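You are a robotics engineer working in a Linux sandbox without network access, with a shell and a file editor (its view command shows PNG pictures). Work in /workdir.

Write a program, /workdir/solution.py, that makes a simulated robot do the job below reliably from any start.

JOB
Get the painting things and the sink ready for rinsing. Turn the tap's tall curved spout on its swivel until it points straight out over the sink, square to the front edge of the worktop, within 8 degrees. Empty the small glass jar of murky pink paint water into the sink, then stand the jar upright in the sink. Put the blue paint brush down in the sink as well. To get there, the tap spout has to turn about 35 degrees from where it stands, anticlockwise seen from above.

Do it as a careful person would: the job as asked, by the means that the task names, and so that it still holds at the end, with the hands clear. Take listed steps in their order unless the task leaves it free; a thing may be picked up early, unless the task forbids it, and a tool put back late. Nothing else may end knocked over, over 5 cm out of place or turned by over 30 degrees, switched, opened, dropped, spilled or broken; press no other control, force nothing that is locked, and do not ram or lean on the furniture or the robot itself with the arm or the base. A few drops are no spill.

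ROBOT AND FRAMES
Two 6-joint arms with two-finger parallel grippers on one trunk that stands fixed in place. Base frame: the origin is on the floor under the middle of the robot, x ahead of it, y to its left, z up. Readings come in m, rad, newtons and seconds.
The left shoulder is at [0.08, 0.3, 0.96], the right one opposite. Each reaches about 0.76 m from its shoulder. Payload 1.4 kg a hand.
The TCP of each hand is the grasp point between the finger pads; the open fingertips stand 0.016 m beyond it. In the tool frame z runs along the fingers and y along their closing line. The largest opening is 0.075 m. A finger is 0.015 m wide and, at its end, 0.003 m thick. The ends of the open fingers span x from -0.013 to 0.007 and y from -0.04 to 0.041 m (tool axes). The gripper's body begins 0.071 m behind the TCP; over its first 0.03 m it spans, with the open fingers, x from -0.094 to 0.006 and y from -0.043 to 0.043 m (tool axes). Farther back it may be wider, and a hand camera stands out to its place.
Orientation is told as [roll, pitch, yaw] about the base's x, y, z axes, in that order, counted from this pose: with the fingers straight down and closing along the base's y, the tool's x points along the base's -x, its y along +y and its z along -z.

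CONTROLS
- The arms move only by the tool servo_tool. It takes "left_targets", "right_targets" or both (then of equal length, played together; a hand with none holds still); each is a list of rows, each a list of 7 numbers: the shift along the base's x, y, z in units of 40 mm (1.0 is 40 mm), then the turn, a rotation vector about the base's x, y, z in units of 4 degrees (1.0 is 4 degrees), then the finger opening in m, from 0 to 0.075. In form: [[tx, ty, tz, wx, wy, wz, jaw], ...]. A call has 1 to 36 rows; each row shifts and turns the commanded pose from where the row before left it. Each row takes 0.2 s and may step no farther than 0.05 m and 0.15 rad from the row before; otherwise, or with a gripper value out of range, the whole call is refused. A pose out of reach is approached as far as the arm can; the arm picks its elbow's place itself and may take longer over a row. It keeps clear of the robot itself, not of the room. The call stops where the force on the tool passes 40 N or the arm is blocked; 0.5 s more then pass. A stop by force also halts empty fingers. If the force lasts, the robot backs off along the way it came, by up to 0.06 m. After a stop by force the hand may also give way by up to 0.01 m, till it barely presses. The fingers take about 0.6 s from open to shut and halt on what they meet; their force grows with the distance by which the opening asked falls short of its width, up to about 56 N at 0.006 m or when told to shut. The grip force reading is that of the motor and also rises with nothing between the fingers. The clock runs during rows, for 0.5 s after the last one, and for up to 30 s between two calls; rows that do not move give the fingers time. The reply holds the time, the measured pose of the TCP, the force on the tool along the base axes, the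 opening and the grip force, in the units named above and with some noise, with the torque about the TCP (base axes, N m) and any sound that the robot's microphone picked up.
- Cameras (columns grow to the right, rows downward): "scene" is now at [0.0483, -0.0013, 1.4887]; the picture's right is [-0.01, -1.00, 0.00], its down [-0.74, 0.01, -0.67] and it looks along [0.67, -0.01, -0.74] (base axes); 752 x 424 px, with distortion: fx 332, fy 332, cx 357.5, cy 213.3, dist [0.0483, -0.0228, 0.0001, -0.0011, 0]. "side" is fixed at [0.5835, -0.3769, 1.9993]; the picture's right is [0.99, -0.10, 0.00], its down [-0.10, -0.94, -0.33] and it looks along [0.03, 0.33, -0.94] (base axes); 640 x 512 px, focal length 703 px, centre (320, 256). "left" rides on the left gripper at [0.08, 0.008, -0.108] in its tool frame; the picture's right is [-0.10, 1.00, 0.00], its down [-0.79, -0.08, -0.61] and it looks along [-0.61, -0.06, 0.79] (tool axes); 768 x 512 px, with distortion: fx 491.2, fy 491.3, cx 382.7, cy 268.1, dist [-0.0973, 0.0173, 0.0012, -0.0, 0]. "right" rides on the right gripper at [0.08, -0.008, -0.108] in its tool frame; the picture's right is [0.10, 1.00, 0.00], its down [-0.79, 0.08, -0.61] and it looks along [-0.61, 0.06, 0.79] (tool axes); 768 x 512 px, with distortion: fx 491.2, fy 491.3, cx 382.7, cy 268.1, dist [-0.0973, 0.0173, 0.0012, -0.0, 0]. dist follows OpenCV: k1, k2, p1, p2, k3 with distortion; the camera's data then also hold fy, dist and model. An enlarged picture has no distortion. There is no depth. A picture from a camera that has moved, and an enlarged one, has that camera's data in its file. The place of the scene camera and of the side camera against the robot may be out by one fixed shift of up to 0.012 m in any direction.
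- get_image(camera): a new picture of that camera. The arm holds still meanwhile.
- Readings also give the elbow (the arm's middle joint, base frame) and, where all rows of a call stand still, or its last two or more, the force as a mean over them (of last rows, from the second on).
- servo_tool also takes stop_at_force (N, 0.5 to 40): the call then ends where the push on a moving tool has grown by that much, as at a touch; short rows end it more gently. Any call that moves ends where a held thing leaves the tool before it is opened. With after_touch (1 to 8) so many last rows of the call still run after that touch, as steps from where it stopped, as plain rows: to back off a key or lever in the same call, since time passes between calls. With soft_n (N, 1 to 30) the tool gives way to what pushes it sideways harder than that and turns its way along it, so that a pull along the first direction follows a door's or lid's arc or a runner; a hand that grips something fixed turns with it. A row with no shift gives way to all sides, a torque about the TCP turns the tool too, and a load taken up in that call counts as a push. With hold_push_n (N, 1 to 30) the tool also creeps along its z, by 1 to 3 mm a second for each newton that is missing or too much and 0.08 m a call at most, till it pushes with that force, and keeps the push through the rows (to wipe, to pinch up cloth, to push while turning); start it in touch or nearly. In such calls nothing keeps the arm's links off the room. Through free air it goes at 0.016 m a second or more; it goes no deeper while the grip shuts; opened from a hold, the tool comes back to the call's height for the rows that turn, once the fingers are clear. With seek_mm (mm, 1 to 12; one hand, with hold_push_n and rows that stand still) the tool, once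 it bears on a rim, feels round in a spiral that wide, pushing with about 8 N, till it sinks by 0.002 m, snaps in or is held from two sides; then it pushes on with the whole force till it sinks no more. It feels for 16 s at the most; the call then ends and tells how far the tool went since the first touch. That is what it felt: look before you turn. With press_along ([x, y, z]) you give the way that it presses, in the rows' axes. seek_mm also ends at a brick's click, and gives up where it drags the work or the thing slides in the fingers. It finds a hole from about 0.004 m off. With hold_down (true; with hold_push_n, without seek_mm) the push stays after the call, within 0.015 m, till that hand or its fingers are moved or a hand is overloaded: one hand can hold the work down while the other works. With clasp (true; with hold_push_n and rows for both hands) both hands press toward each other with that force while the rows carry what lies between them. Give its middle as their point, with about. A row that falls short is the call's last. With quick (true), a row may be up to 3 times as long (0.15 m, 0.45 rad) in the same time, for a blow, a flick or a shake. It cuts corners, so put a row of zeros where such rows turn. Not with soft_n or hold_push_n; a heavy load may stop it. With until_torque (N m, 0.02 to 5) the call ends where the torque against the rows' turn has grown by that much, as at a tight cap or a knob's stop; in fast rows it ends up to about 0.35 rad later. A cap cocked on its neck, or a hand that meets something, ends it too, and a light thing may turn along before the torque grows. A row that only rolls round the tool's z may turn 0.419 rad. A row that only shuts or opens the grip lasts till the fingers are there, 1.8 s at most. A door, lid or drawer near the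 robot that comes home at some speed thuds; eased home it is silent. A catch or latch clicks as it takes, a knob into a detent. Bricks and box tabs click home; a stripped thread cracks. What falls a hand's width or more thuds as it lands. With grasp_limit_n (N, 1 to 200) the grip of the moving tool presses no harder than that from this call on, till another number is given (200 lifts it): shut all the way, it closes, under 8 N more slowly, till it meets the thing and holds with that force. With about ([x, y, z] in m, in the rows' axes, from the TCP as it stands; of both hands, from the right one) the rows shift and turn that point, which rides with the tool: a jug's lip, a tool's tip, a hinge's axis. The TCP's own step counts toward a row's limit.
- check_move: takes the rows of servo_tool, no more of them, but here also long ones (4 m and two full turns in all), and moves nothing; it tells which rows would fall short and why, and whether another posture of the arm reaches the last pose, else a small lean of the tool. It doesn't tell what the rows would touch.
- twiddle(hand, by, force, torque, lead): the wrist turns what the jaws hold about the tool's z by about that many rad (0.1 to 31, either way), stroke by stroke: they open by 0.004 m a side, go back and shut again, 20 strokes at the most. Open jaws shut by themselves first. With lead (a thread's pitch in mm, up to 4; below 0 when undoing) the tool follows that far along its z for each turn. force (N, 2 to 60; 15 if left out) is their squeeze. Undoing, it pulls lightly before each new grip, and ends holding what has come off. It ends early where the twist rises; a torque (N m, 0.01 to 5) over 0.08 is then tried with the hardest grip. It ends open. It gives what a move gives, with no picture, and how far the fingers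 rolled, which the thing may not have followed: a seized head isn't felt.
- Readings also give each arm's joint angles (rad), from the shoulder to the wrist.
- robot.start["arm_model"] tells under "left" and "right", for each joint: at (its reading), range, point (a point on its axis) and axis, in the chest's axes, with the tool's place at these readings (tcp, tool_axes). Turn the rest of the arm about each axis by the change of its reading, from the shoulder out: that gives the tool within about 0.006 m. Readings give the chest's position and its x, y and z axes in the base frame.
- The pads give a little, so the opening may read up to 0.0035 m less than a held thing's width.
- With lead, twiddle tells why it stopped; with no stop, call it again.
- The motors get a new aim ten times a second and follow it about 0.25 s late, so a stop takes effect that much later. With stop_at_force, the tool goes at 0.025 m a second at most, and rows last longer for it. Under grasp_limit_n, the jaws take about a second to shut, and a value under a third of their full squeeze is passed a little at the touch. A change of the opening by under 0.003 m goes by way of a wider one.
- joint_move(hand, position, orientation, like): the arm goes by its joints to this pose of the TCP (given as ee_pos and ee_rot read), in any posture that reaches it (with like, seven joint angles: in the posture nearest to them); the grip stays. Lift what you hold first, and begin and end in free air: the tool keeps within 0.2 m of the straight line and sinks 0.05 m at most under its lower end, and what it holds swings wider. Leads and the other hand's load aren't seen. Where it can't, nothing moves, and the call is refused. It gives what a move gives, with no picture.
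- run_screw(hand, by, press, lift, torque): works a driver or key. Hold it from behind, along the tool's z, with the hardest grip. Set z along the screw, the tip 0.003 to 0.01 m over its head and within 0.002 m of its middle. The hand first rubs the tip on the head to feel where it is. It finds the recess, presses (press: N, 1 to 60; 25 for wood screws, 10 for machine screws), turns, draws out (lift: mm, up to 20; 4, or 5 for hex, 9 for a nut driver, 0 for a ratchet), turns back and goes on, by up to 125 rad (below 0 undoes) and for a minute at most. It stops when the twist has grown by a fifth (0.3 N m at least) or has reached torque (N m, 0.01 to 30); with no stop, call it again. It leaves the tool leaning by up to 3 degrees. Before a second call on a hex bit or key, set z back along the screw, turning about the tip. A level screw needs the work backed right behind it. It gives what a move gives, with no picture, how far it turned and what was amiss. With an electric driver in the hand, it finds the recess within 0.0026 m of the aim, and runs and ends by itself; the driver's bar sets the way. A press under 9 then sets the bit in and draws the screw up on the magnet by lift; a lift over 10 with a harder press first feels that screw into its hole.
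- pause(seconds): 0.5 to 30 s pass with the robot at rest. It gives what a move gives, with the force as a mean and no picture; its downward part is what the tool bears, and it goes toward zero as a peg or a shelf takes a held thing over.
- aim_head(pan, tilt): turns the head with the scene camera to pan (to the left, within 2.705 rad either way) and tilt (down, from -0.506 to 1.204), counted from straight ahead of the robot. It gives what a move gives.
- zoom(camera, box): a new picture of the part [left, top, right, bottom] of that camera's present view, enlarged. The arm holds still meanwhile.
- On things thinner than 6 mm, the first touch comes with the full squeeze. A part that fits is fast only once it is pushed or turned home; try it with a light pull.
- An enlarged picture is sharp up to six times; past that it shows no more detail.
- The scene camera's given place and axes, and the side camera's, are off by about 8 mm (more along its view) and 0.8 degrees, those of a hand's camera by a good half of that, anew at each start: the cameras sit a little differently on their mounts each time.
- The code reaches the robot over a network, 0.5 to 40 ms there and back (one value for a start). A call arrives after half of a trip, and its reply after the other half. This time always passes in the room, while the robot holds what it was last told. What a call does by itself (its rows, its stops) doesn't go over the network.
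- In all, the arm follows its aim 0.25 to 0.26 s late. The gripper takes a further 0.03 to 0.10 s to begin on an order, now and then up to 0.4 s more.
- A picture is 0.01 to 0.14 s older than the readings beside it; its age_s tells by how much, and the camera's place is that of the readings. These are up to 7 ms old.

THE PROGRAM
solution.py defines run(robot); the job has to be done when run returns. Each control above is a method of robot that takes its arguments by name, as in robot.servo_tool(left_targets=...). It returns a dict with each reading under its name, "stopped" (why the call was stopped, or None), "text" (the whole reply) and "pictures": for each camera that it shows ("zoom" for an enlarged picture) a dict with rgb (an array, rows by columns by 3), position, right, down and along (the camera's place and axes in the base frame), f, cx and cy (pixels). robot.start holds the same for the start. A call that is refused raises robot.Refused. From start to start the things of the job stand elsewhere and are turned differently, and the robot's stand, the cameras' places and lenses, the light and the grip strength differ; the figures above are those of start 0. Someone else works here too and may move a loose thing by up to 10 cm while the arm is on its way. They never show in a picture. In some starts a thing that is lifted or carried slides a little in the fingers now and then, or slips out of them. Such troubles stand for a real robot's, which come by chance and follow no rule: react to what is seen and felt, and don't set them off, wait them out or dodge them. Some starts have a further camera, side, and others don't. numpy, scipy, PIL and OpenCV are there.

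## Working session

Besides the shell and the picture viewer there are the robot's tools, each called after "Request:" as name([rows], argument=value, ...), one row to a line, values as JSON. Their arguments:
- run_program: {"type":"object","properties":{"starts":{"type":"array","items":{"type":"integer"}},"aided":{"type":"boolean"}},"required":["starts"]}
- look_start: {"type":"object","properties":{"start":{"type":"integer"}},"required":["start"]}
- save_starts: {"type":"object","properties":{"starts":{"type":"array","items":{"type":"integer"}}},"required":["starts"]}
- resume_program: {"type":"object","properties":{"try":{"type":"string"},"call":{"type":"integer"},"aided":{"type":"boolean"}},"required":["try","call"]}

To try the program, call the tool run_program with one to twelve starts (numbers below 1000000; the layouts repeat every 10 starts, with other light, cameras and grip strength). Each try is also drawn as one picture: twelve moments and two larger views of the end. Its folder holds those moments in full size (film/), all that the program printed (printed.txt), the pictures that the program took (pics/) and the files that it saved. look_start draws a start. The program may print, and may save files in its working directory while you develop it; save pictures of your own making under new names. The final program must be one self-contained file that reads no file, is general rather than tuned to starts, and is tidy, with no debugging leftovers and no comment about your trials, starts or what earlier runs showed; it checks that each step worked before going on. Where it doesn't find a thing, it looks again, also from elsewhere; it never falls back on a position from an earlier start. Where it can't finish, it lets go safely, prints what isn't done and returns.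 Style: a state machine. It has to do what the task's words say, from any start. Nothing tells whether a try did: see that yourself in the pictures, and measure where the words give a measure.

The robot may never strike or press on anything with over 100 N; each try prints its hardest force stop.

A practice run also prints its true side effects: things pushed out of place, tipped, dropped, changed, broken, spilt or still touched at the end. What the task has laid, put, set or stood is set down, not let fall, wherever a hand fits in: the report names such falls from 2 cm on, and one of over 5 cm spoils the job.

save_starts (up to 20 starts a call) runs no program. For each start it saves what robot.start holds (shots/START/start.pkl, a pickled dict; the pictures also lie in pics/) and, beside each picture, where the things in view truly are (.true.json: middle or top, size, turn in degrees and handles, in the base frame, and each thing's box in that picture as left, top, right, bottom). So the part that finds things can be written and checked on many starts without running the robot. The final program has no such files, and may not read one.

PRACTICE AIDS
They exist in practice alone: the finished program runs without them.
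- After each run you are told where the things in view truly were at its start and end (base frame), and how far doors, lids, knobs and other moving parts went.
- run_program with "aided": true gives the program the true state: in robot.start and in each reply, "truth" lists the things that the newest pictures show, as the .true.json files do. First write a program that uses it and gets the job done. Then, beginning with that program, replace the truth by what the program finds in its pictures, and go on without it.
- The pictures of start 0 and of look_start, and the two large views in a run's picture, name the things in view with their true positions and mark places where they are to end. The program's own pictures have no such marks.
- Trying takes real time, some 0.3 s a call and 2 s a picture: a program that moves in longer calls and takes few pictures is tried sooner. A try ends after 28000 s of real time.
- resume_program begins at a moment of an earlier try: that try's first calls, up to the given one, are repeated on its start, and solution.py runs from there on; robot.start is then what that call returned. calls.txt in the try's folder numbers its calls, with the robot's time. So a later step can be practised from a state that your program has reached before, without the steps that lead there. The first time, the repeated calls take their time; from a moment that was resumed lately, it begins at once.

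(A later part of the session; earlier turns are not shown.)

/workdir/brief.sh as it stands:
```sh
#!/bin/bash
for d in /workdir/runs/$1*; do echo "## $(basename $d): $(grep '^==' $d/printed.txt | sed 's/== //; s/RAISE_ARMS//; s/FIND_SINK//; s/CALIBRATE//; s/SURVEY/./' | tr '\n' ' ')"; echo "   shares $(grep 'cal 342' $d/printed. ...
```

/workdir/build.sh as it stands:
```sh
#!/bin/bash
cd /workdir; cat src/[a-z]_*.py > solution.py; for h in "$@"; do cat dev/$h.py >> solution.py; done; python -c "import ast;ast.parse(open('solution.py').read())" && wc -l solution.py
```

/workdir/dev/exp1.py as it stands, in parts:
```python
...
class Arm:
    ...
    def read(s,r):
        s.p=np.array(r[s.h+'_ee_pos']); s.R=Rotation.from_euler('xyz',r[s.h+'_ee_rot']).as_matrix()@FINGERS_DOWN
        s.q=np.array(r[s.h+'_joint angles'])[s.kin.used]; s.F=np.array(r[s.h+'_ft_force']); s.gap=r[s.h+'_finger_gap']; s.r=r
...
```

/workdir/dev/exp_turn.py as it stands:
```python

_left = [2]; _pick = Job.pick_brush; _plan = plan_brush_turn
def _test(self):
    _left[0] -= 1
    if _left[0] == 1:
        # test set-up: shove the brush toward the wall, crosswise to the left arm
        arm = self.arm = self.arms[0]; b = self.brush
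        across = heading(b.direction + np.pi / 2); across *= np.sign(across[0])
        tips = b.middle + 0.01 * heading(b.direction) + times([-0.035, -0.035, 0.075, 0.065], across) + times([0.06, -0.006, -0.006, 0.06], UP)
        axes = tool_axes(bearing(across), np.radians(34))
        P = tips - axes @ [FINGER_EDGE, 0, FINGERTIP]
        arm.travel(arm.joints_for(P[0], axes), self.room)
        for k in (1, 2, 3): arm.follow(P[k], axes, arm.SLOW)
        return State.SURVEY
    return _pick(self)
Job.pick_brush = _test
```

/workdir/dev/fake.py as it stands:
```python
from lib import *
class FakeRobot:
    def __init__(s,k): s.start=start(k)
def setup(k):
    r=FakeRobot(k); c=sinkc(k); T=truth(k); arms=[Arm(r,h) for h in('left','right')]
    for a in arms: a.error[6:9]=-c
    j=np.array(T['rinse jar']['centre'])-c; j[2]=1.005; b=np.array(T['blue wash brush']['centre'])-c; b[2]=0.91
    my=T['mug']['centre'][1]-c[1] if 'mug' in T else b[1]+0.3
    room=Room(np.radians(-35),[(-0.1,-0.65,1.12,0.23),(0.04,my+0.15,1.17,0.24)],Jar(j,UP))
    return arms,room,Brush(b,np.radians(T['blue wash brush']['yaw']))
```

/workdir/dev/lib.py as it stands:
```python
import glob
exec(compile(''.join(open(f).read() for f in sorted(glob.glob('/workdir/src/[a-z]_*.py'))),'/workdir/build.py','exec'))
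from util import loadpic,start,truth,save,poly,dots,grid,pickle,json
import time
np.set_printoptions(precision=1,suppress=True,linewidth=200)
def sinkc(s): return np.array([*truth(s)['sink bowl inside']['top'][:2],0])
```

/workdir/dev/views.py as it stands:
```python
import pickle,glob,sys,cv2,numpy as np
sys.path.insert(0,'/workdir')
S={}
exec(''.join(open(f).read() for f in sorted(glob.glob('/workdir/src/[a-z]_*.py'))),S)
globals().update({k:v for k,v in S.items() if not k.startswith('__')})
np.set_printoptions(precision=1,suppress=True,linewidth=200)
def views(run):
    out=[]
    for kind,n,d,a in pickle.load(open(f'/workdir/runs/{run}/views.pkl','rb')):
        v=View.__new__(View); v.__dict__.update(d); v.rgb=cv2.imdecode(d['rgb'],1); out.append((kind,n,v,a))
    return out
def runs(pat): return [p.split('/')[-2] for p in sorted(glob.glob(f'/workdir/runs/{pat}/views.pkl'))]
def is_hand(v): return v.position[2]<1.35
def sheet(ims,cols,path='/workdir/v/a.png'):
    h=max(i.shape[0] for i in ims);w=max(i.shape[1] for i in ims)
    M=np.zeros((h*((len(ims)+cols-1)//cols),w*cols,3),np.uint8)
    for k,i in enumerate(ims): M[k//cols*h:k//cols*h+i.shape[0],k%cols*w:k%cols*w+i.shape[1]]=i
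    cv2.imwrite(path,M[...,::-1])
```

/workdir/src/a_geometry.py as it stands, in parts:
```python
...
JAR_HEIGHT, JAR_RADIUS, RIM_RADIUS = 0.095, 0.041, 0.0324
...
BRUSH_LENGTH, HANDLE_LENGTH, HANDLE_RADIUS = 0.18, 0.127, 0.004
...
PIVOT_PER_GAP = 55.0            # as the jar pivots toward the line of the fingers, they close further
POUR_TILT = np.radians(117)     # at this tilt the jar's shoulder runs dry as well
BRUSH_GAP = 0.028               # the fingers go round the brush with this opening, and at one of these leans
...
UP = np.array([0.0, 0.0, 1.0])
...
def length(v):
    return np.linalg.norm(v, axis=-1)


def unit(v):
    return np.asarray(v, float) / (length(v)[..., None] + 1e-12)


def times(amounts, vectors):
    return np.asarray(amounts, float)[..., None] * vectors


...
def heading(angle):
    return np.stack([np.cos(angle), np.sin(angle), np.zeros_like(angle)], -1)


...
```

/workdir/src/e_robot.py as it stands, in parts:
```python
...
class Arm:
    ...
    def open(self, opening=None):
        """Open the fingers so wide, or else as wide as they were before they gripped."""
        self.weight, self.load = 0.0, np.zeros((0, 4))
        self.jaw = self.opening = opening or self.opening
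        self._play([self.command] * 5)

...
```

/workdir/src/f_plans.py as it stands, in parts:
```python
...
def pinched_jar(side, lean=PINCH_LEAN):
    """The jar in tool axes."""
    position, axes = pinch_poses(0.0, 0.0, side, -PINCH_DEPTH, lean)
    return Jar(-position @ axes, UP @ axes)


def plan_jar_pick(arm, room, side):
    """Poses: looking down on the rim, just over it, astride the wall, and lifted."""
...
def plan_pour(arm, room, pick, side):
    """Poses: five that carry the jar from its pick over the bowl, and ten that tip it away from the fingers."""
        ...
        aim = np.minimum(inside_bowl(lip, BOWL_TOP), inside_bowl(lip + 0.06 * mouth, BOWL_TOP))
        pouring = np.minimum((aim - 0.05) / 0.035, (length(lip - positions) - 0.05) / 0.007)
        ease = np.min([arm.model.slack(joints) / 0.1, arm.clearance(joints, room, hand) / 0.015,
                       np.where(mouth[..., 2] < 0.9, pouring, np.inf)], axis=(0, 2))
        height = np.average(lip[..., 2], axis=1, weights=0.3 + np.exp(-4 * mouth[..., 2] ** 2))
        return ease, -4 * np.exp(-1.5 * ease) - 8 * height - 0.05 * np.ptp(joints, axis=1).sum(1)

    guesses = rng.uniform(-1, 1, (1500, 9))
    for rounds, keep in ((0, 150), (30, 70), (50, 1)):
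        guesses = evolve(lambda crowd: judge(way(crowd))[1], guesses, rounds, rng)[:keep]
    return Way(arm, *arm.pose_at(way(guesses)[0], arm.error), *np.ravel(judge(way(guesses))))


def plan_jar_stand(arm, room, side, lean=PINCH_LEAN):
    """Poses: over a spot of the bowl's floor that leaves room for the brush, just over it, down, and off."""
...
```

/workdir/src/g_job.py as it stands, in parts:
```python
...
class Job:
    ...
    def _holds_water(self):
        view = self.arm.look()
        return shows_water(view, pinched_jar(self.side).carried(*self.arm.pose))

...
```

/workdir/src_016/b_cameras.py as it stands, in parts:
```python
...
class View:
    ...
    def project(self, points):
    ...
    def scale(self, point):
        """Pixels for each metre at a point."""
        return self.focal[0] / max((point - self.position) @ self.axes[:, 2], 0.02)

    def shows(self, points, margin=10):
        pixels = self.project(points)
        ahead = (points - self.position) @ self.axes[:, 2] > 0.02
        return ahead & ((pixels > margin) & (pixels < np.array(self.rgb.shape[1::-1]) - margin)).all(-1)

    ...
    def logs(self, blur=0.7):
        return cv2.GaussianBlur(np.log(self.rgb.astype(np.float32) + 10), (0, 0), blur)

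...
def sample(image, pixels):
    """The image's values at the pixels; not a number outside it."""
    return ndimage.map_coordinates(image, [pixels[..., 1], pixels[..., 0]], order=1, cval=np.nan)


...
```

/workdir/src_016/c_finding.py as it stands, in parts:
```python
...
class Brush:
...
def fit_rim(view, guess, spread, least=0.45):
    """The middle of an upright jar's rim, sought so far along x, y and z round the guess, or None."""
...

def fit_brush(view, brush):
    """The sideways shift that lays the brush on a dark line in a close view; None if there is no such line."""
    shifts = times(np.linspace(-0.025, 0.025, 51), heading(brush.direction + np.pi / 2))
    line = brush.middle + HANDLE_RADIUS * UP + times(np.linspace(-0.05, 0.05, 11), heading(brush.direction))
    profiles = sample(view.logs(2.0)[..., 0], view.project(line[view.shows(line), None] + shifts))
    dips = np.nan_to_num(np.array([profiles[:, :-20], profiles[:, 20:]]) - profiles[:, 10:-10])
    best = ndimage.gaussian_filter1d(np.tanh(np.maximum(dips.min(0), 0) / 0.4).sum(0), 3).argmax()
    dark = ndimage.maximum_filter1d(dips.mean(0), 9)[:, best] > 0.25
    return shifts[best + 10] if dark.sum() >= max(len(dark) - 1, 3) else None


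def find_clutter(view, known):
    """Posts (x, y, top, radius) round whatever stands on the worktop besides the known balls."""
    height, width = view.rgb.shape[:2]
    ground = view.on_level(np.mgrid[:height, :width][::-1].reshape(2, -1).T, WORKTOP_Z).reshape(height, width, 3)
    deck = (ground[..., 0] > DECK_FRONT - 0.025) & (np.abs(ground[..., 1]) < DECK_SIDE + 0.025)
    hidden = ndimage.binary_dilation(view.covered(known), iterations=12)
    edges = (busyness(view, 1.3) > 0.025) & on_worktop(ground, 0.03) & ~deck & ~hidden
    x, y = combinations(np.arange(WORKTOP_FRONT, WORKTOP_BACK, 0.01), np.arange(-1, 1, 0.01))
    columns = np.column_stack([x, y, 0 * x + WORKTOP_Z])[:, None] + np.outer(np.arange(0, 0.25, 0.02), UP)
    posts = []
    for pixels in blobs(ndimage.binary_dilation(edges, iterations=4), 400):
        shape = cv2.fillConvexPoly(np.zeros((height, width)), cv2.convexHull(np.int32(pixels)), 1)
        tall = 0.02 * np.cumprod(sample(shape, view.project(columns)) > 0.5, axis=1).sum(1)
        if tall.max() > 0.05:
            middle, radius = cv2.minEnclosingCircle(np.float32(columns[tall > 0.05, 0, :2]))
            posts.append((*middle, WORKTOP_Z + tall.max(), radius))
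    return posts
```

View /workdir/v/a.png

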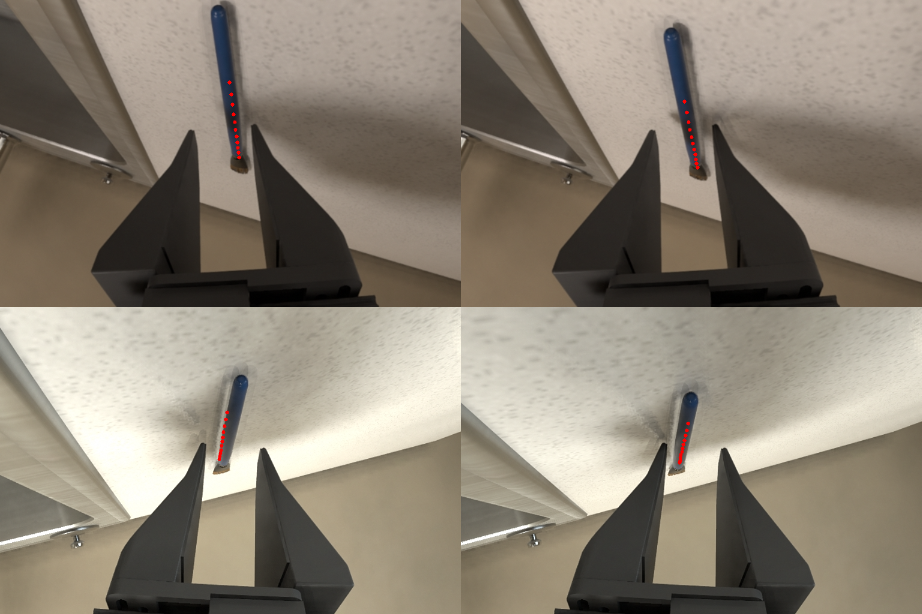

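```bash
cd /workdir && python - <<'E'
p='src/c_finding.py'; s=open(p).read()
old=s[s.index('def fit_brush'):s.index('def find_clutter')]
open('dev/old_fit.py','w').write(old.replace('def fit_brush','def old_fit'))
new='''def fit_brush(view, brush):
    """The sideways shift that lays the brush on a dark line in a close view; None if there is no such line."""
    along, across = heading(brush.direction + np.array([0, np.pi / 2]))
    away = along * np.sign((brush.middle - view.position) @ along)
    shifts = times(np.linspace(-0.025, 0.025, 51), across)
    line = brush.middle + HANDLE_RADIUS * UP + times(np.linspace(-0.065, 0.035, 11), away)
    profiles = sample(view.logs(2.0)[..., 0], view.project(line[view.shows(line), None] + shifts))
    dips = np.fmax(np.array([profiles[:, :-20], profiles[:, 20:]]) - profiles[:, 10:-10], 0)
    best = ndimage.gaussian_filter1d(np.tanh(dips.min(0) / 0.4).sum(0), 3).argmax()
    dark = ndimage.maximum_filter1d(dips.mean(0), 9)[:, best] > 0.25
    return shifts[best + 10] if dark.sum() >= max(len(dark) - 1, 3) else None


'''
s=s.replace(old,new); open(p,'w').write(s)
E
cd dev; cat > t51.py <<'E'
from views import *
exec(open('old_fit.py').read())
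N=0;fp=0;T=0
for r in runs('01[4-9]*')+runs('02*'):
    for k,n,v,a in views(r):
        if k!='fit_brush': continue
        b=Brush(**a[0]); o,w=old_fit(v,b),fit_brush(v,b); N+=1
        if o is None or w is None or length(o-w)>0.0015: print(r,n,None if o is None else o*1e3,None if w is None else w*1e3)
print(N)
E
OMP_NUM_THREADS=1 python t51.py; cd ..; sed -i 's/; _plan = plan_brush_turn//' dev/exp_turn.py; bash build.sh hooks exp_turn
```

```text
015_start42 102 None None
015_start47 108 None None
017_start62 92 None [-7.9 -1.5 -0. ]
017_start63 86 None None
017_start65 94 None None
019_start5 157 [-0. -2.  0.] None
019_start6 119 None [-0.9 -0.3  0. ]
020_start13 114 None [-0.  0.  0.]
129
1513 solution.py
```

Request:
run_program(starts=[3,23,33,43], aided=true)

```text
start 3: the program ran to its end; ended at 419 s after 151 calls; force stops 0; side effects: none; picture: runs/021_start3/film.png
truly, at the start (base frame, m): tap spout middle [0.848, -0.255, 1.182], turned to -35.0 degrees (shut 0.0, open 60.0); rinse jar middle [0.41, -0.103, 0.958], turned 41.0 degrees; sink bowl middle [0.679, -0.3, 0.752], turned -90.0 degrees; sink bowl inside top [0.677, -0.3, 0.74], turned -90.0 degrees; blue wash brush middle [0.551, 0.075, 0.914], turned 57.0 degrees; mug middle [0.6, 0.404, 0.957], turned -60.0 degrees; cupboard door middle [0.411, 0.428, 0.515], turned to 0.0 degrees (shut 0.0, open 94.0)
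truly, at the end (base frame, m): tap spout middle [0.834, -0.299, 1.182], turned to -1.1 degrees (shut 0.0, open 60.0); rinse jar middle [0.607, -0.432, 0.788], turned -23.0 degrees; sink bowl middle [0.679, -0.3, 0.752], turned -90.0 degrees; sink bowl inside top [0.677, -0.3, 0.74], turned -90.0 degrees; blue wash brush middle [0.691, -0.217, 0.744], turned -120.0 degrees
truly, parts that move: tap spout turns from 0 (shut) to 60 (open) degrees: -35 at the start, -35 to -1.1 on the way, -1.1 at the end; cupboard door turns from 0 (shut) to 94 (open) degrees: 0 at the start, 0 to 0 on the way, 0 at the end; tap lever turns from 0 (shut) to 40 (open) degrees: 0 at the start, 0 to 0 on the way, 0 at the end; right sink cupboard door turns from 0 (shut) to 94 (open) degrees: 0 at the start, 0 to 0 on the way, 0 at the end; left sink cupboard door turns from 0 (shut) to 94 (open) degrees: 0 at the start, 0 to 0 on the way, 0 at the end

start 23: the program ran to its end; ended at 416 s after 151 calls; force stops 0; side effects: none; picture: runs/021_start23/film.png
truly, at the start (base frame, m): tap spout middle [0.848, -0.255, 1.182], turned to -35.0 degrees (shut 0.0, open 60.0); rinse jar middle [0.41, -0.103, 0.958], turned 41.0 degrees; sink bowl middle [0.679, -0.3, 0.752], turned -90.0 degrees; sink bowl inside top [0.677, -0.3, 0.74], turned -90.0 degrees; blue wash brush middle [0.551, 0.075, 0.914], turned 57.0 degrees; mug middle [0.6, 0.404, 0.957], turned -60.0 degrees; cupboard door middle [0.411, 0.428, 0.515], turned to 0.0 degrees (shut 0.0, open 94.0)
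truly, at the end (base frame, m): tap spout middle [0.834, -0.299, 1.182], turned to -0.9 degrees (shut 0.0, open 60.0); rinse jar middle [0.611, -0.433, 0.788], turned -25.0 degrees; sink bowl middle [0.679, -0.3, 0.752], turned -90.0 degrees; sink bowl inside top [0.677, -0.3, 0.74], turned -90.0 degrees; blue wash brush middle [0.695, -0.219, 0.744], turned -120.0 degrees
truly, parts that move: tap spout turns from 0 (shut) to 60 (open) degrees: -35 at the start, -35 to -0.9 on the way, -0.9 at the end; cupboard door turns from 0 (shut) to 94 (open) degrees: 0 at the start, 0 to 0 on the way, 0 at the end; tap lever turns from 0 (shut) to 40 (open) degrees: 0 at the start, 0 to 0 on the way, 0 at the end; right sink cupboard door turns from 0 (shut) to 94 (open) degrees: 0 at the start, 0 to 0 on the way, 0 at the end; left sink cupboard door turns from 0 (shut) to 94 (open) degrees: 0 at the start, 0 to 0 on the way, 0 at the end

start 33: the program ran to its end; ended at 425 s after 155 calls; force stops 0; side effects: none; picture: runs/021_start33/film.png
truly, at the start (base frame, m): tap spout middle [0.848, -0.255, 1.182], turned to -35.0 degrees (shut 0.0, open 60.0); rinse jar middle [0.41, -0.103, 0.958], turned 41.0 degrees; sink bowl middle [0.679, -0.3, 0.752], turned -90.0 degrees; sink bowl inside top [0.677, -0.3, 0.74], turned -90.0 degrees; blue wash brush middle [0.551, 0.075, 0.914], turned 57.0 degrees; mug middle [0.6, 0.404, 0.957], turned -60.0 degrees; cupboard door middle [0.411, 0.428, 0.515], turned to 0.0 degrees (shut 0.0, open 94.0)
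truly, at the end (base frame, m): tap spout middle [0.834, -0.298, 1.182], turned to -1.6 degrees (shut 0.0, open 60.0); rinse jar middle [0.602, -0.422, 0.788], turned -30.0 degrees; sink bowl middle [0.679, -0.3, 0.752], turned -90.0 degrees; sink bowl inside top [0.677, -0.3, 0.74], turned -90.0 degrees; blue wash brush middle [0.696, -0.22, 0.744], turned -120.0 degrees
truly, parts that move: tap spout turns from 0 (shut) to 60 (open) degrees: -35 at the start, -35 to -1.6 on the way, -1.6 at the end; cupboard door turns from 0 (shut) to 94 (open) degrees: 0 at the start, 0 to 0 on the way, 0 at the end; tap lever turns from 0 (shut) to 40 (open) degrees: 0 at the start, 0 to 0 on the way, 0 at the end; left sink cupboard door turns from 0 (shut) to 94 (open) degrees: 0 at the start, 0 to 0 on the way, 0 at the end

start 43: the program ran to its end; ended at 422 s after 151 calls; force stops 0; side effects: none; picture: runs/021_start43/film.png
truly, at the start (base frame, m): tap spout middle [0.848, -0.255, 1.182], turned to -35.0 degrees (shut 0.0, open 60.0); rinse jar middle [0.41, -0.103, 0.958], turned 41.0 degrees; sink bowl middle [0.679, -0.3, 0.752], turned -90.0 degrees; sink bowl inside top [0.677, -0.3, 0.74], turned -90.0 degrees; blue wash brush middle [0.551, 0.075, 0.914], turned 57.0 degrees; mug middle [0.6, 0.404, 0.957], turned -60.0 degrees; cupboard door middle [0.411, 0.428, 0.515], turned to 0.0 degrees (shut 0.0, open 94.0)
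truly, at the end (base frame, m): tap spout middle [0.834, -0.298, 1.182], turned to -1.6 degrees (shut 0.0, open 60.0); rinse jar middle [0.587, -0.422, 0.788], turned -32.0 degrees; sink bowl middle [0.679, -0.3, 0.752], turned -90.0 degrees; sink bowl inside top [0.677, -0.3, 0.74], turned -90.0 degrees; blue wash brush middle [0.645, -0.269, 0.744], turned 90.0 degrees
truly, parts that move: tap spout turns from 0 (shut) to 60 (open) degrees: -35 at the start, -35 to -1.6 on the way, -1.6 at the end; cupboard door turns from 0 (shut) to 94 (open) degrees: 0 at the start, 0 to 0 on the way, 0 at the end; tap lever turns from 0 (shut) to 40 (open) degrees: 0 at the start, 0 to 0 on the way, 0 at the end; right sink cupboard door turns from 0 (shut) to 94 (open) degrees: 0 at the start, 0 to 0 on the way, 0 at the end; left sink cupboard door turns from 0 (shut) to 94 (open) degrees: 0 at the start, 0 to 0 on the way, 0 at the end
```

```bash
cd /workdir && bash build.sh; bash brief.sh 021 'choose.*brush|#(9.|1..|2..) brush \(' | cut -c1-1100
```

```text
1444 solution.py
## 021_start23:   .  .  . TURN_SPOUT . PICK_JAR EMPTY_JAR STAND_JAR . . PICK_BRUSH TURN_BRUSH . PICK_BRUSH LAY_BRUSH . PICK_BRUSH LAY_BRUSH . 
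   shares 0.96 0.96 0.86 0.83 0.75 0.93 0.86 0.96 0.77 0.84 
 #94 brush [-58.2, 331.6, 910. ], 41; choose reach the brush right 2.27 -0.44 lean 43 bank -29; #104 brush [-68.3, 346.6, 910. ], 4; choose take the brush left 1.41 -2.93 lean 43 bank -8; #127 brush [-262.2, 310.1, 910. ], -89; choose take the brush right 2.64 -0.47 lean 34 bank 0; #151 brush [23. , 90.3, 740. ], -120;
## 021_start3:   .  .  . TURN_SPOUT . PICK_JAR EMPTY_JAR STAND_JAR . . PICK_BRUSH TURN_BRUSH . PICK_BRUSH LAY_BRUSH . PICK_BRUSH LAY_BRUSH . 
   shares 0.96 0.96 0.89 0.94 0.92 0.85 0.88 0.96 0.88 0.79 
 #95 brush [-63.3, 333.4, 910. ], 42; choose reach the brush right 2.27 -0.23 lean 43 bank -29; #105 brush [-72.3, 344.8, 910. ], 3; choose take the brush left 1.4 -2.82 lean 42 bank -4; #128 brush [-265.5, 303.7, 910. ], -89; choose take the brush right 2.67 -0.46 lean 34 bank 0; #151 brush [17.3, 88.5, 740. ], -120;
## 021_start33:   .  .  . TURN_SPOUT . PICK_JAR EMPTY_JAR STAND_JAR . . PICK_BRUSH TURN_BRUSH . PICK_BRUSH LAY_BRUSH . PICK_BRUSH LAY_BRUSH . 
   shares 0.95 0.96 0.87 0.86 0.73 0.91 0.82 0.93 0.77 0.90 
 #98 brush [-64.8, 333.4, 910. ], 44; choose reach the brush right 2.27 -0.37 lean 43 bank -29; #108 brush [-76.1, 345.8, 910. ], 4; choose take the brush left 1.4 -2.96 lean 42 bank -4; #131 brush [-263.9, 302.9, 910. ], -90; choose take the brush right 1.96 -0.6 lean 34 bank 0; #155 brush [22.8, 86.3, 740. ], -119;
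## 021_start43:   .  .  . TURN_SPOUT . PICK_JAR EMPTY_JAR STAND_JAR . . PICK_BRUSH TURN_BRUSH . PICK_BRUSH LAY_BRUSH . PICK_BRUSH LAY_BRUSH . 
   shares 0.95 0.95 0.89 0.95 0.91 0.86 0.88 0.96 0.77 0.81 
 #94 brush [-62.7, 333.1, 910. ], 42; choose reach the brush right 2.27 -0.23 lean 43 bank -29; #104 brush [-72.4, 345.8, 910. ], 6; choose take the brush left 1.4 -2.93 lean 43 bank -8; #127 brush [-267.9, 299.6, 910. ], -90; choose take the brush right 2.36 -0.49 lean 24 bank -4; #151 brush [-31.5, 25.8, 740. ], 90;
```

```bash
cd /workdir && grep " brush " runs/017_start62/printed.txt | sed -n '5,6p'; sed -i 's/np.linspace(-0.065, 0.035, 11), away/np.linspace(-0.07, 0.05, 13), away/' src/c_finding.py; cd dev; OMP_NUM_THREADS=1 python t51.py; cat > t49.py <<'E'
from views import *
ims=[]
for r in ('017_start62','017_start65','015_start42','015_start47'):
    for v,a in [(v,a) for k,n,v,a in views(r) if k=='fit_brush'][:1]:
        im=v.rgb.copy(); b=Brush(**a[0])
        for p in v.project(b.middle+HANDLE_RADIUS*UP+times(np.linspace(-0.05,0.05,11),heading(b.direction))): cv2.circle(im,tuple(np.int32(p)),3,(255,0,0),-1)
        ims.append(cv2.resize(im,None,fx=0.5,fy=0.5))
sheet(ims,2)
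E
python t49.py
```

```text
   #88 brush (array([-264.7,  -24.1,  910. ]), -79)
   choose take the brush right 2.2 -0.56 lean 14 bank 8
015_start42 102 None None
015_start47 108 None None
017_start62 92 None None
017_start63 86 None None
017_start65 94 None None
019_start6 119 None [-0.9 -0.3  0. ]
020_start13 114 None [-0.  0.  0.]
145
```

View /workdir/v/a.png

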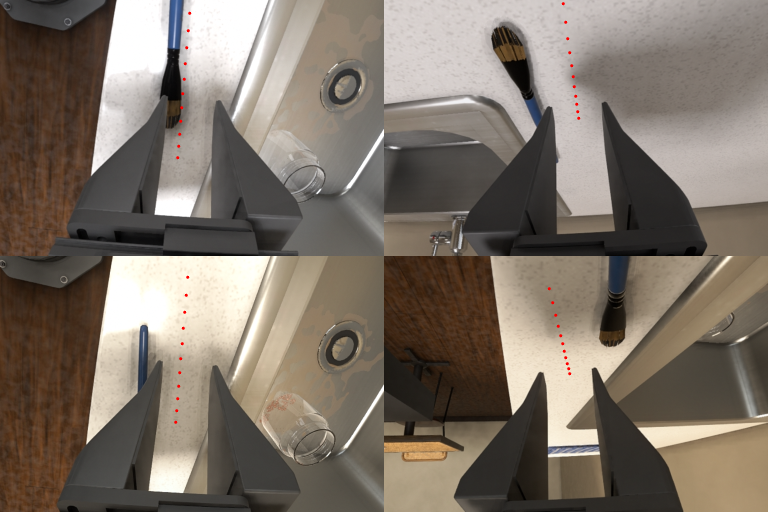

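```bash
cd /workdir/dev; cat > t52.py <<'E'
from views import *
import sys
ims=[]
for r in sum([runs(p) for p in sys.argv[1:]],[]):
    V=views(r)
    rims=[(v,a) for k,n,v,a in V if k=='fit_rim' and not is_hand(v)]
    v,a=rims[-1]; rim=fit_rim(v,a[0],a[1])
    if rim is None or rim[2]>0.9: continue
    c=v.project(rim-0.05*UP); s=v.scale(rim)*0.075
    im=cv2.resize(cv2.getRectSubPix(v.rgb,(int(2*s),int(2*s)),tuple(map(float,c))),(130,130))
    v,a=[(v,a) for k,n,v,a in V if k=='shows_water'][-1]
    im=np.hstack([im,cv2.resize(v.rgb,(195,130),interpolation=cv2.INTER_AREA)])
    cv2.putText(im,r[-2:],(2,14),0,0.5,(255,255,0),1); ims.append(im)
sheet(ims,4)
E
OMP_NUM_THREADS=1 python t52.py '015*' '017*'; cat > t53.py <<'E'
from views import *
ims=[]
for r in ('015_start42','017_start62'):
    V=views(r); v=[v for k,n,v,a in V if k=='fit_brush'][0]
    ims.append(cv2.resize(v.rgb[250:440,500:690],(512,512)))
    ims.append([v for k,n,v,a in V if k=='shows_water'][-1].rgb[:,128:640])
sheet([cv2.resize(i,(380,380)) for i in ims],4,'/workdir/v/b.png')
E
python t53.py
```

```text
(no output)
```

View /workdir/v/a.png

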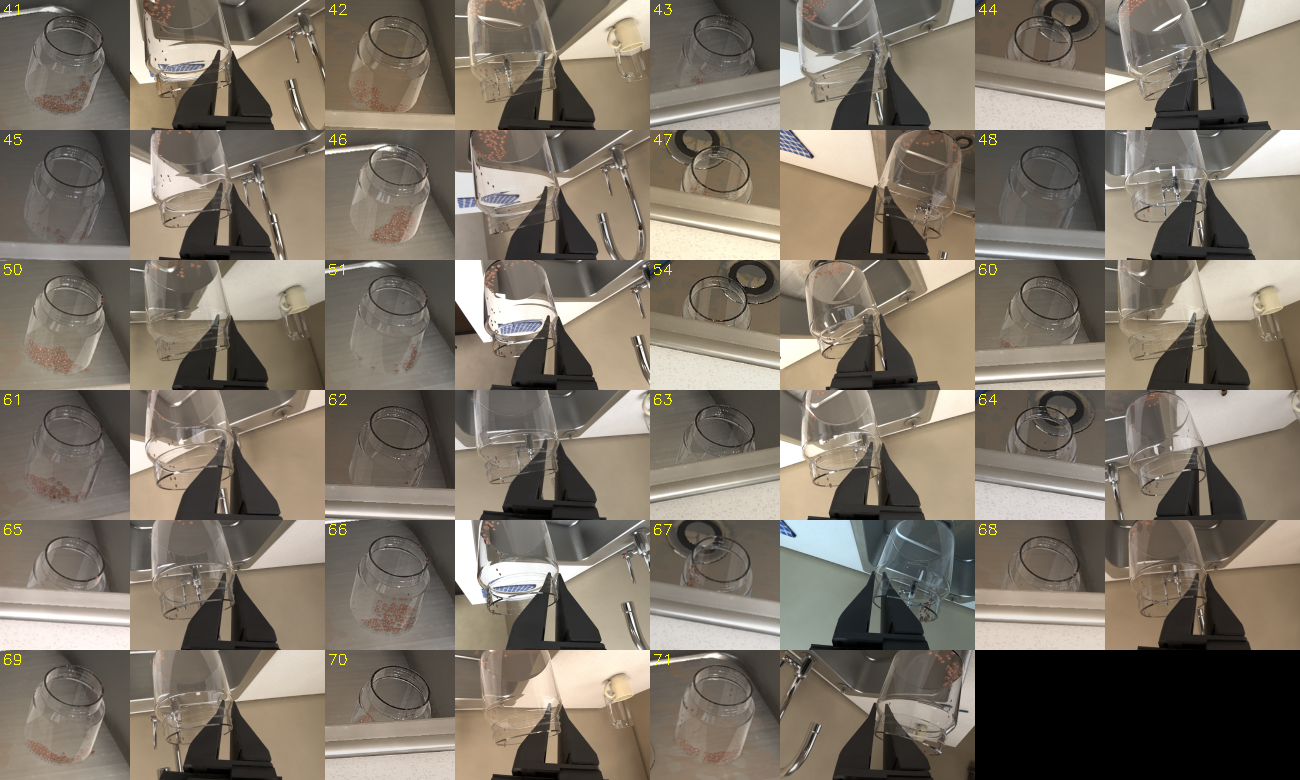

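View /workdir/v/b.png

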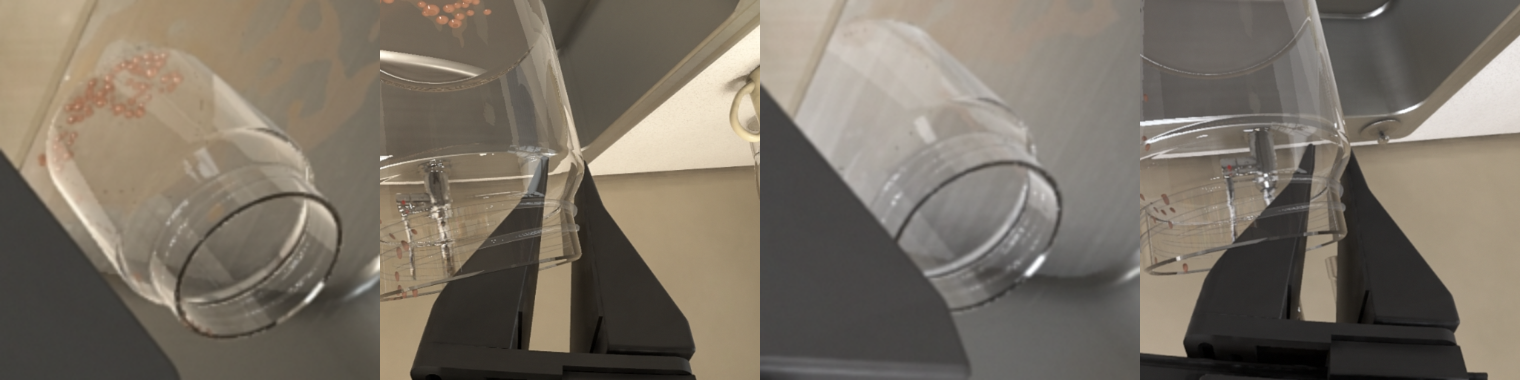

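```bash
cd /workdir/dev; cat > t54.py <<'E'
from fake import *
import fake,lib,sys,time
from multiprocessing import Pool
def one(k):
    out=[]
    for T in map(int,sys.argv[1:]):
        plan_pour.__globals__['POUR_TILT']=np.radians(T)
        arms,room,brush=setup(k); room.spout=0.0; res=[]
        for arm,s in itertools.product(arms,(1,-1)):
            jar=pinched_jar(s); pick=plan_jar_pick(arm,room,s); stand=plan_jar_stand(arm,room,s)
            if min(pick.ease,stand.ease)<0.4: continue
            P=plan_pour(arm,room,pick,s); ax=P.axes@jar.axis; lip=P.positions+P.axes@jar.rim+RIM_RADIUS*unit(np.cross(ax,np.cross(ax,UP)))
            tilt=np.degrees(np.arccos(ax[:,2].clip(-1,1))); i=(tilt>55).argmax()
            res.append((pick.worth+P.worth+stand.worth,f'{arm.side[0]}{s:+d} e{P.ease:.1f} {(lip[i]*1e3).astype(int)}{(lip[-1]*1e3).astype(int)}'))
        out.append(max(res)[1])
    return f'{k} '+' | '.join(out)
print('\n'.join(Pool(2).map(one,range(10))))
E
OMP_NUM_THREADS=1 python t54.py 117 128 135 142
```

```text
0 r+1 e1.6 [  36  118 1052][  65  110 1036] | r+1 e1.5 [  20   86 1078][  41   84 1077] | r+1 e1.4 [  42  107 1078][  56  100 1079] | r+1 e1.1 [  51  111 1075][  32  137 1105]
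1 r+1 e1.4 [  70  114 1034][  70   92 1023] | r+1 e1.2 [  46  136 1061][  80   96 1070] | r-1 e1.3 [  37 -129 1095][  82 -115 1117] | r-1 e1.1 [  26 -114 1096][  76 -124 1146]
2 r+1 e1.6 [  12   24 1034][  -8   78 1042] | r+1 e1.3 [  37 -104 1053][  58 -118 1054] | r+1 e1.1 [  26  -86 1064][  54  -81 1058] | r+1 e1.0 [  10   33 1056][  11   69 1111]
3 r+1 e1.4 [  55   92 1035][  82   53 1007] | r+1 e1.3 [  34   98 1045][  67   95 1038] | r+1 e1.3 [  54   89 1068][  66   98 1065] | r+1 e1.2 [  27  117 1057][  59  131 1087]
4 l+1 e1.4 [  28   37 1033][  60   56 1011] | l+1 e1.0 [  52  110 1037][  51   93 1059] | l+1 e0.9 [  49   81 1050][  64   85 1068] | l+1 e0.5 [  33   49 1038][  43   90 1074]
5 r+1 e1.4 [  -9   59 1040][ -50  116 1049] | r-1 e1.3 [  35 -117 1039][  69  -96 1053] | r+1 e1.1 [  24  -80 1067][  50  -98 1060] | r+1 e1.2 [  19   90 1084][  10   68 1111]
6 r+1 e1.3 [  25  125 1018][  82   98 1009] | r+1 e1.1 [  37  123 1024][  82  131 1028] | r+1 e1.1 [  53  127 1075][  81  130 1087] | r+1 e1.0 [  60  137 1089][  83  108 1102]
7 r-1 e1.3 [  24 -105 1036][  76 -107 1022] | r-1 e1.3 [  64 -109 1055][  65  -97 1057] | l+1 e0.8 [  55  100 1031][  52   67 1053] | r-1 e1.1 [  43 -105 1065][  34  -74 1095]
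8 r+1 e1.5 [  -4   21 1043][ -26   65 1043] | r-1 e1.3 [  33 -102 1043][  72 -113 1049] | r-1 e1.3 [  76  -98 1048][  71 -109 1065] | r+1 e1.0 [  37  -73 1074][  59  -88 1079]
9 r+1 e1.4 [  31  101 1021][ 79  32 998] | r+1 e1.1 [  51  140 1026][  83  113 1016] | r+1 e1.0 [  62   89 1041][  76  146 1053] | r+1 e1.0 [  58  104 1097][  78  137 1124]
```

```bash
cd /workdir; sed -i 's/POUR_TILT = np.radians(117)/POUR_TILT = np.radians(135)/' src/a_geometry.py; sed -i 's/((0, 150), (30, 70), (50, 1))/((0, 200), (50, 80), (80, 1))/' src/f_plans.py; cd dev; time OMP_NUM_THREADS=1 python t54.py 135; cd ..; bash build.sh hooks
```

```text
0 r+1 e1.5 [  41   86 1073][  53   94 1079]
1 r+1 e1.1 [  49  119 1079][  83  137 1094]
2 r+1 e1.4 [  28  -85 1080][  60  -78 1065]
3 r+1 e1.5 [  41  124 1074][  60  109 1065]
4 r-1 e1.4 [  43  -98 1074][  46  -92 1082]
5 r+1 e1.5 [   2   66 1084][  -9  111 1102]
6 r+1 e1.2 [  51  124 1073][  76  122 1093]
7 l+1 e1.5 [  49   60 1064][  52   84 1077]
8 r+1 e1.2 [  28  -87 1065][  56  -84 1064]
9 r+1 e1.2 [  49  117 1084][  78  127 1092]
1497 solution.py
real	0m37.274s
user	1m2.336s
sys	0m1.226s
```

Request:
run_program(starts=[41,46,50,64,67,69])

```text
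start 41: the program ran to its end; ended at 312 s after 118 calls; force stops 0; side effects: none; picture: runs/022_start41/film.png
truly, at the start (base frame, m): tap spout middle [0.798, -0.255, 1.182], turned to -35.0 degrees (shut 0.0, open 60.0); rinse jar middle [0.352, -0.273, 0.958], turned -169.0 degrees; sink bowl middle [0.629, -0.3, 0.752], turned -90.0 degrees; sink bowl inside top [0.627, -0.3, 0.74], turned -90.0 degrees; blue wash brush middle [0.451, -0.015, 0.914], turned -3.0 degrees; mug middle [0.55, 0.288, 0.957], turned -60.0 degrees; tap lever middle [0.862, -0.36, 0.982], turned to 0.0 degrees (shut 0.0, open 40.0); plug middle [0.856, -0.11, 0.926], turned -90.0 degrees; water jug middle [0.65, 0.438, 1.015], turned -90.0 degrees
truly, at the end (base frame, m): tap spout middle [0.784, -0.298, 1.182], turned to -1.6 degrees (shut 0.0, open 60.0); rinse jar middle [0.651, -0.413, 0.788], turned 141.0 degrees; sink bowl middle [0.629, -0.3, 0.752], turned -90.0 degrees; sink bowl inside top [0.627, -0.3, 0.74], turned -90.0 degrees; blue wash brush middle [0.689, -0.213, 0.744], turned 30.0 degrees; mug middle [0.55, 0.288, 0.957], turned -60.0 degrees
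truly, parts that move: tap spout turns from 0 (shut) to 60 (open) degrees: -35 at the start, -35.1 to -1.6 on the way, -1.6 at the end; tap lever turns from 0 (shut) to 40 (open) degrees: 0 at the start, 0 to 0 on the way, 0 at the end

start 46: the program ran to its end; ended at 297 s after 110 calls; force stops 0; side effects: none; picture: runs/022_start46/film.png
truly, at the start (base frame, m): tap spout middle [0.798, -0.205, 1.182], turned to -35.0 degrees (shut 0.0, open 60.0); rinse jar middle [0.35, -0.218, 0.958], turned 95.0 degrees; sink bowl middle [0.629, -0.25, 0.752], turned -90.0 degrees; sink bowl inside top [0.627, -0.25, 0.74], turned -90.0 degrees; blue wash brush middle [0.371, 0.052, 0.914], turned 108.0 degrees; mug middle [0.55, 0.369, 0.957], turned -60.0 degrees; tap lever middle [0.862, -0.31, 0.982], turned to 0.0 degrees (shut 0.0, open 40.0); plug middle [0.856, -0.06, 0.926], turned -90.0 degrees
truly, at the end (base frame, m): tap spout middle [0.784, -0.249, 1.182], turned to -0.4 degrees (shut 0.0, open 60.0); rinse jar middle [0.67, -0.389, 0.788], turned 53.0 degrees; sink bowl middle [0.629, -0.25, 0.752], turned -90.0 degrees; sink bowl inside top [0.627, -0.25, 0.74], turned -90.0 degrees; blue wash brush middle [0.668, -0.164, 0.744], turned 30.0 degrees; mug middle [0.55, 0.369, 0.957], turned -60.0 degrees
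truly, parts that move: tap spout turns from 0 (shut) to 60 (open) degrees: -35 at the start, -35 to -0.4 on the way, -0.4 at the end; tap lever turns from 0 (shut) to 40 (open) degrees: 0 at the start, 0 to 0 on the way, 0 at the end

start 50: the program ran to its end; ended at 337 s after 125 calls; force stops 0; side effects: none; picture: runs/022_start50/film.png
truly, at the start (base frame, m): tap spout middle [0.848, -0.155, 1.182], turned to -35.0 degrees (shut 0.0, open 60.0); rinse jar middle [0.409, -0.11, 0.958], turned 170.0 degrees; sink bowl middle [0.679, -0.2, 0.752], turned -90.0 degrees; sink bowl inside top [0.677, -0.2, 0.74], turned -90.0 degrees; blue wash brush middle [0.404, 0.121, 0.914], turned -69.0 degrees; mug middle [0.6, 0.391, 0.957], turned -60.0 degrees; cupboard door middle [0.411, 0.528, 0.515], turned to 0.0 degrees (shut 0.0, open 94.0)
truly, at the end (base frame, m): tap spout middle [0.834, -0.202, 1.182], turned to 1.5 degrees (shut 0.0, open 60.0); rinse jar middle [0.608, -0.337, 0.788], turned 67.0 degrees; sink bowl middle [0.679, -0.2, 0.752], turned -90.0 degrees; sink bowl inside top [0.677, -0.2, 0.74], turned -90.0 degrees; blue wash brush middle [0.693, -0.119, 0.744], turned -120.0 degrees
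truly, parts that move: tap spout turns from 0 (shut) to 60 (open) degrees: -35 at the start, -35 to 5.7 on the way, 1.5 at the end; cupboard door turns from 0 (shut) to 94 (open) degrees: 0 at the start, 0 to 0 on the way, 0 at the end; tap lever turns from 0 (shut) to 40 (open) degrees: 0 at the start, 0 to 0 on the way, 0 at the end; right sink cupboard door turns from 0 (shut) to 94 (open) degrees: 0 at the start, 0 to 0 on the way, 0 at the end; left sink cupboard door turns from 0 (shut) to 94 (open) degrees: 0 at the start, 0 to 0 on the way, 0 at the end

start 64: the program ran to its end; ended at 309 s after 122 calls; force stops 0; side effects: rinse jar broken; spilled 165 ml or g; rinse jar was dropped, not set down; something was spilt; picture: runs/022_start64/film.png
truly, at the start (base frame, m): tap spout middle [0.848, 0.045, 1.182], turned to -35.0 degrees (shut 0.0, open 60.0); rinse jar middle [0.401, 0.133, 0.958], turned 176.0 degrees; sink bowl middle [0.679, 0.0, 0.752], turned -90.0 degrees; sink bowl inside top [0.677, 0.0, 0.74], turned -90.0 degrees; blue wash brush middle [0.526, 0.372, 0.914], turned 18.0 degrees
truly, at the end (base frame, m): tap spout middle [0.834, 0.002, 1.182], turned to -1.5 degrees (shut 0.0, open 60.0); rinse jar middle [5.409, -1.307, -59.954], turned -102.0 degrees; sink bowl middle [0.679, 0.0, 0.752], turned -90.0 degrees; sink bowl inside top [0.677, 0.0, 0.74], turned -90.0 degrees; blue wash brush middle [0.523, 0.382, 0.914], turned -13.0 degrees
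truly, parts that move: tap spout turns from 0 (shut) to 60 (open) degrees: -35 at the start, -35 to -1.5 on the way, -1.5 at the end; tap lever turns from 0 (shut) to 40 (open) degrees: 0 at the start, 0 to 0 on the way, 0 at the end

start 67: the program ran to its end; ended at 299 s after 111 calls; force stops 0; side effects: none; picture: runs/022_start67/film.png
truly, at the start (base frame, m): tap spout middle [0.848, 0.045, 1.182], turned to -35.0 degrees (shut 0.0, open 60.0); rinse jar middle [0.404, -0.12, 0.958], turned 33.0 degrees; sink bowl middle [0.679, 0.0, 0.752], turned -90.0 degrees; sink bowl inside top [0.677, 0.0, 0.74], turned -90.0 degrees; blue wash brush middle [0.401, 0.04, 0.914], turned -74.0 degrees; mug middle [0.6, 0.41, 0.957], turned -60.0 degrees
truly, at the end (base frame, m): tap spout middle [0.834, 0.002, 1.182], turned to -1.4 degrees (shut 0.0, open 60.0); rinse jar middle [0.59, -0.028, 0.788], turned 74.0 degrees; sink bowl middle [0.679, 0.0, 0.752], turned -90.0 degrees; sink bowl inside top [0.677, 0.0, 0.74], turned -90.0 degrees; blue wash brush middle [0.719, 0.105, 0.744], turned 27.0 degrees; mug middle [0.6, 0.41, 0.957], turned -60.0 degrees
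truly, parts that move: tap spout turns from 0 (shut) to 60 (open) degrees: -35 at the start, -35 to -1.4 on the way, -1.4 at the end; tap lever turns from 0 (shut) to 40 (open) degrees: 0 at the start, 0 to 0 on the way, 0 at the end; left sink cupboard door turns from 0 (shut) to 94 (open) degrees: 0 at the start, 0 to 0 on the way, 0 at the end

start 69: the program ran to its end; ended at 289 s after 107 calls; force stops 0; side effects: none; picture: runs/022_start69/film.png
truly, at the start (base frame, m): tap spout middle [0.798, -0.205, 1.182], turned to -35.0 degrees (shut 0.0, open 60.0); rinse jar middle [0.355, -0.263, 0.958], turned -91.0 degrees; sink bowl middle [0.629, -0.25, 0.752], turned -90.0 degrees; sink bowl inside top [0.627, -0.25, 0.74], turned -90.0 degrees; blue wash brush middle [0.38, -0.117, 0.914], turned -90.0 degrees; mug middle [0.55, 0.262, 0.957], turned -60.0 degrees; tap lever middle [0.862, -0.31, 0.982], turned to 0.0 degrees (shut 0.0, open 40.0); water jug middle [0.65, 0.413, 1.015], turned -90.0 degrees; plug middle [0.856, -0.06, 0.926], turned -90.0 degrees
truly, at the end (base frame, m): tap spout middle [0.784, -0.249, 1.182], turned to -0.7 degrees (shut 0.0, open 60.0); rinse jar middle [0.619, -0.372, 0.788], turned -119.0 degrees; sink bowl middle [0.629, -0.25, 0.752], turned -90.0 degrees; sink bowl inside top [0.627, -0.25, 0.74], turned -90.0 degrees; blue wash brush middle [0.642, -0.168, 0.744], turned -120.0 degrees; mug middle [0.55, 0.262, 0.957], turned -60.0 degrees
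truly, parts that move: tap spout turns from 0 (shut) to 60 (open) degrees: -35 at the start, -35 to -0.7 on the way, -0.7 at the end; tap lever turns from 0 (shut) to 40 (open) degrees: 0 at the start, 0 to 0 on the way, 0 at the end; left sink cupboard door turns from 0 (shut) to 94 (open) degrees: 0 at the start, 0 to 0 on the way, 0 at the end
```

```bash
cd /workdir; bash brief.sh 022 'choose take the jar'; cd dev; OMP_NUM_THREADS=1 python t52.py '022*'
```

```text
## 022_start41:   .  .  . TURN_SPOUT . PICK_JAR EMPTY_JAR STAND_JAR . PICK_BRUSH RECOVER . PICK_BRUSH LAY_BRUSH . 
   shares 0.90 0.92 0.86 0.94 0.74 0.78 0.88 0.88 0.89 0.87 
PICK_BRUSH: the brush is not where it was
 choose take the jar right 1.25 -8.39 lean 27 bank -15;
## 022_start46:   .  .  . TURN_SPOUT . PICK_JAR EMPTY_JAR STAND_JAR . PICK_BRUSH LAY_BRUSH . 
   shares 0.89 0.90 0.90 0.89 0.75 0.90 0.87 0.89 0.97 0.90 
 choose take the jar right 1.11 -8.33 lean 27 bank 15;
## 022_start50:   .  .  . TURN_SPOUT . TURN_SPOUT . PICK_JAR EMPTY_JAR STAND_JAR . PICK_BRUSH LAY_BRUSH . 
   shares 0.94 0.95 0.92 0.83 0.77 0.84 0.92 0.95 0.83 0.77 
 choose take the jar right 1.5 -8.03 lean 27 bank 15;
## 022_start64:   .  .  . TURN_SPOUT . PICK_JAR RECOVER RECOVER RECOVER . SEARCH GIVE_UP 
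   shares 0.96 0.97 0.81 0.85 0.81 0.81 0.93 0.96 0.86 0.97 0.97 0.98 
PICK_JAR: the jar slides in the fingers
RECOVER: the hand does not get down
RECOVER: stopped in row 18 (left hand): the held thing left the tool; the commanded pose is now the measured one
Not seen to be done: empty the jar into the sink; stand the jar in the sink; put the brush in the sink
#81 t214 l {'heard': 'crash'}
 choose take the jar left 1.49 -8.36 lean 27 bank 15;
## 022_start67:   .  .  . TURN_SPOUT . PICK_JAR EMPTY_JAR STAND_JAR . PICK_BRUSH LAY_BRUSH . 
   shares 0.96 0.96 0.91 0.81 0.95 0.90 0.85 0.95 0.89 0.82 
 choose take the jar right 1.48 -8.37 lean 27 bank -15;
## 022_start69:   .  .  . TURN_SPOUT . PICK_JAR EMPTY_JAR STAND_JAR . PICK_BRUSH LAY_BRUSH . 
   shares 0.91 0.93 0.92 0.86 0.79 0.88 0.95 0.77 0.94 0.92 
 choose take the jar right 1.3 -8.35 lean 27 bank 15;
```

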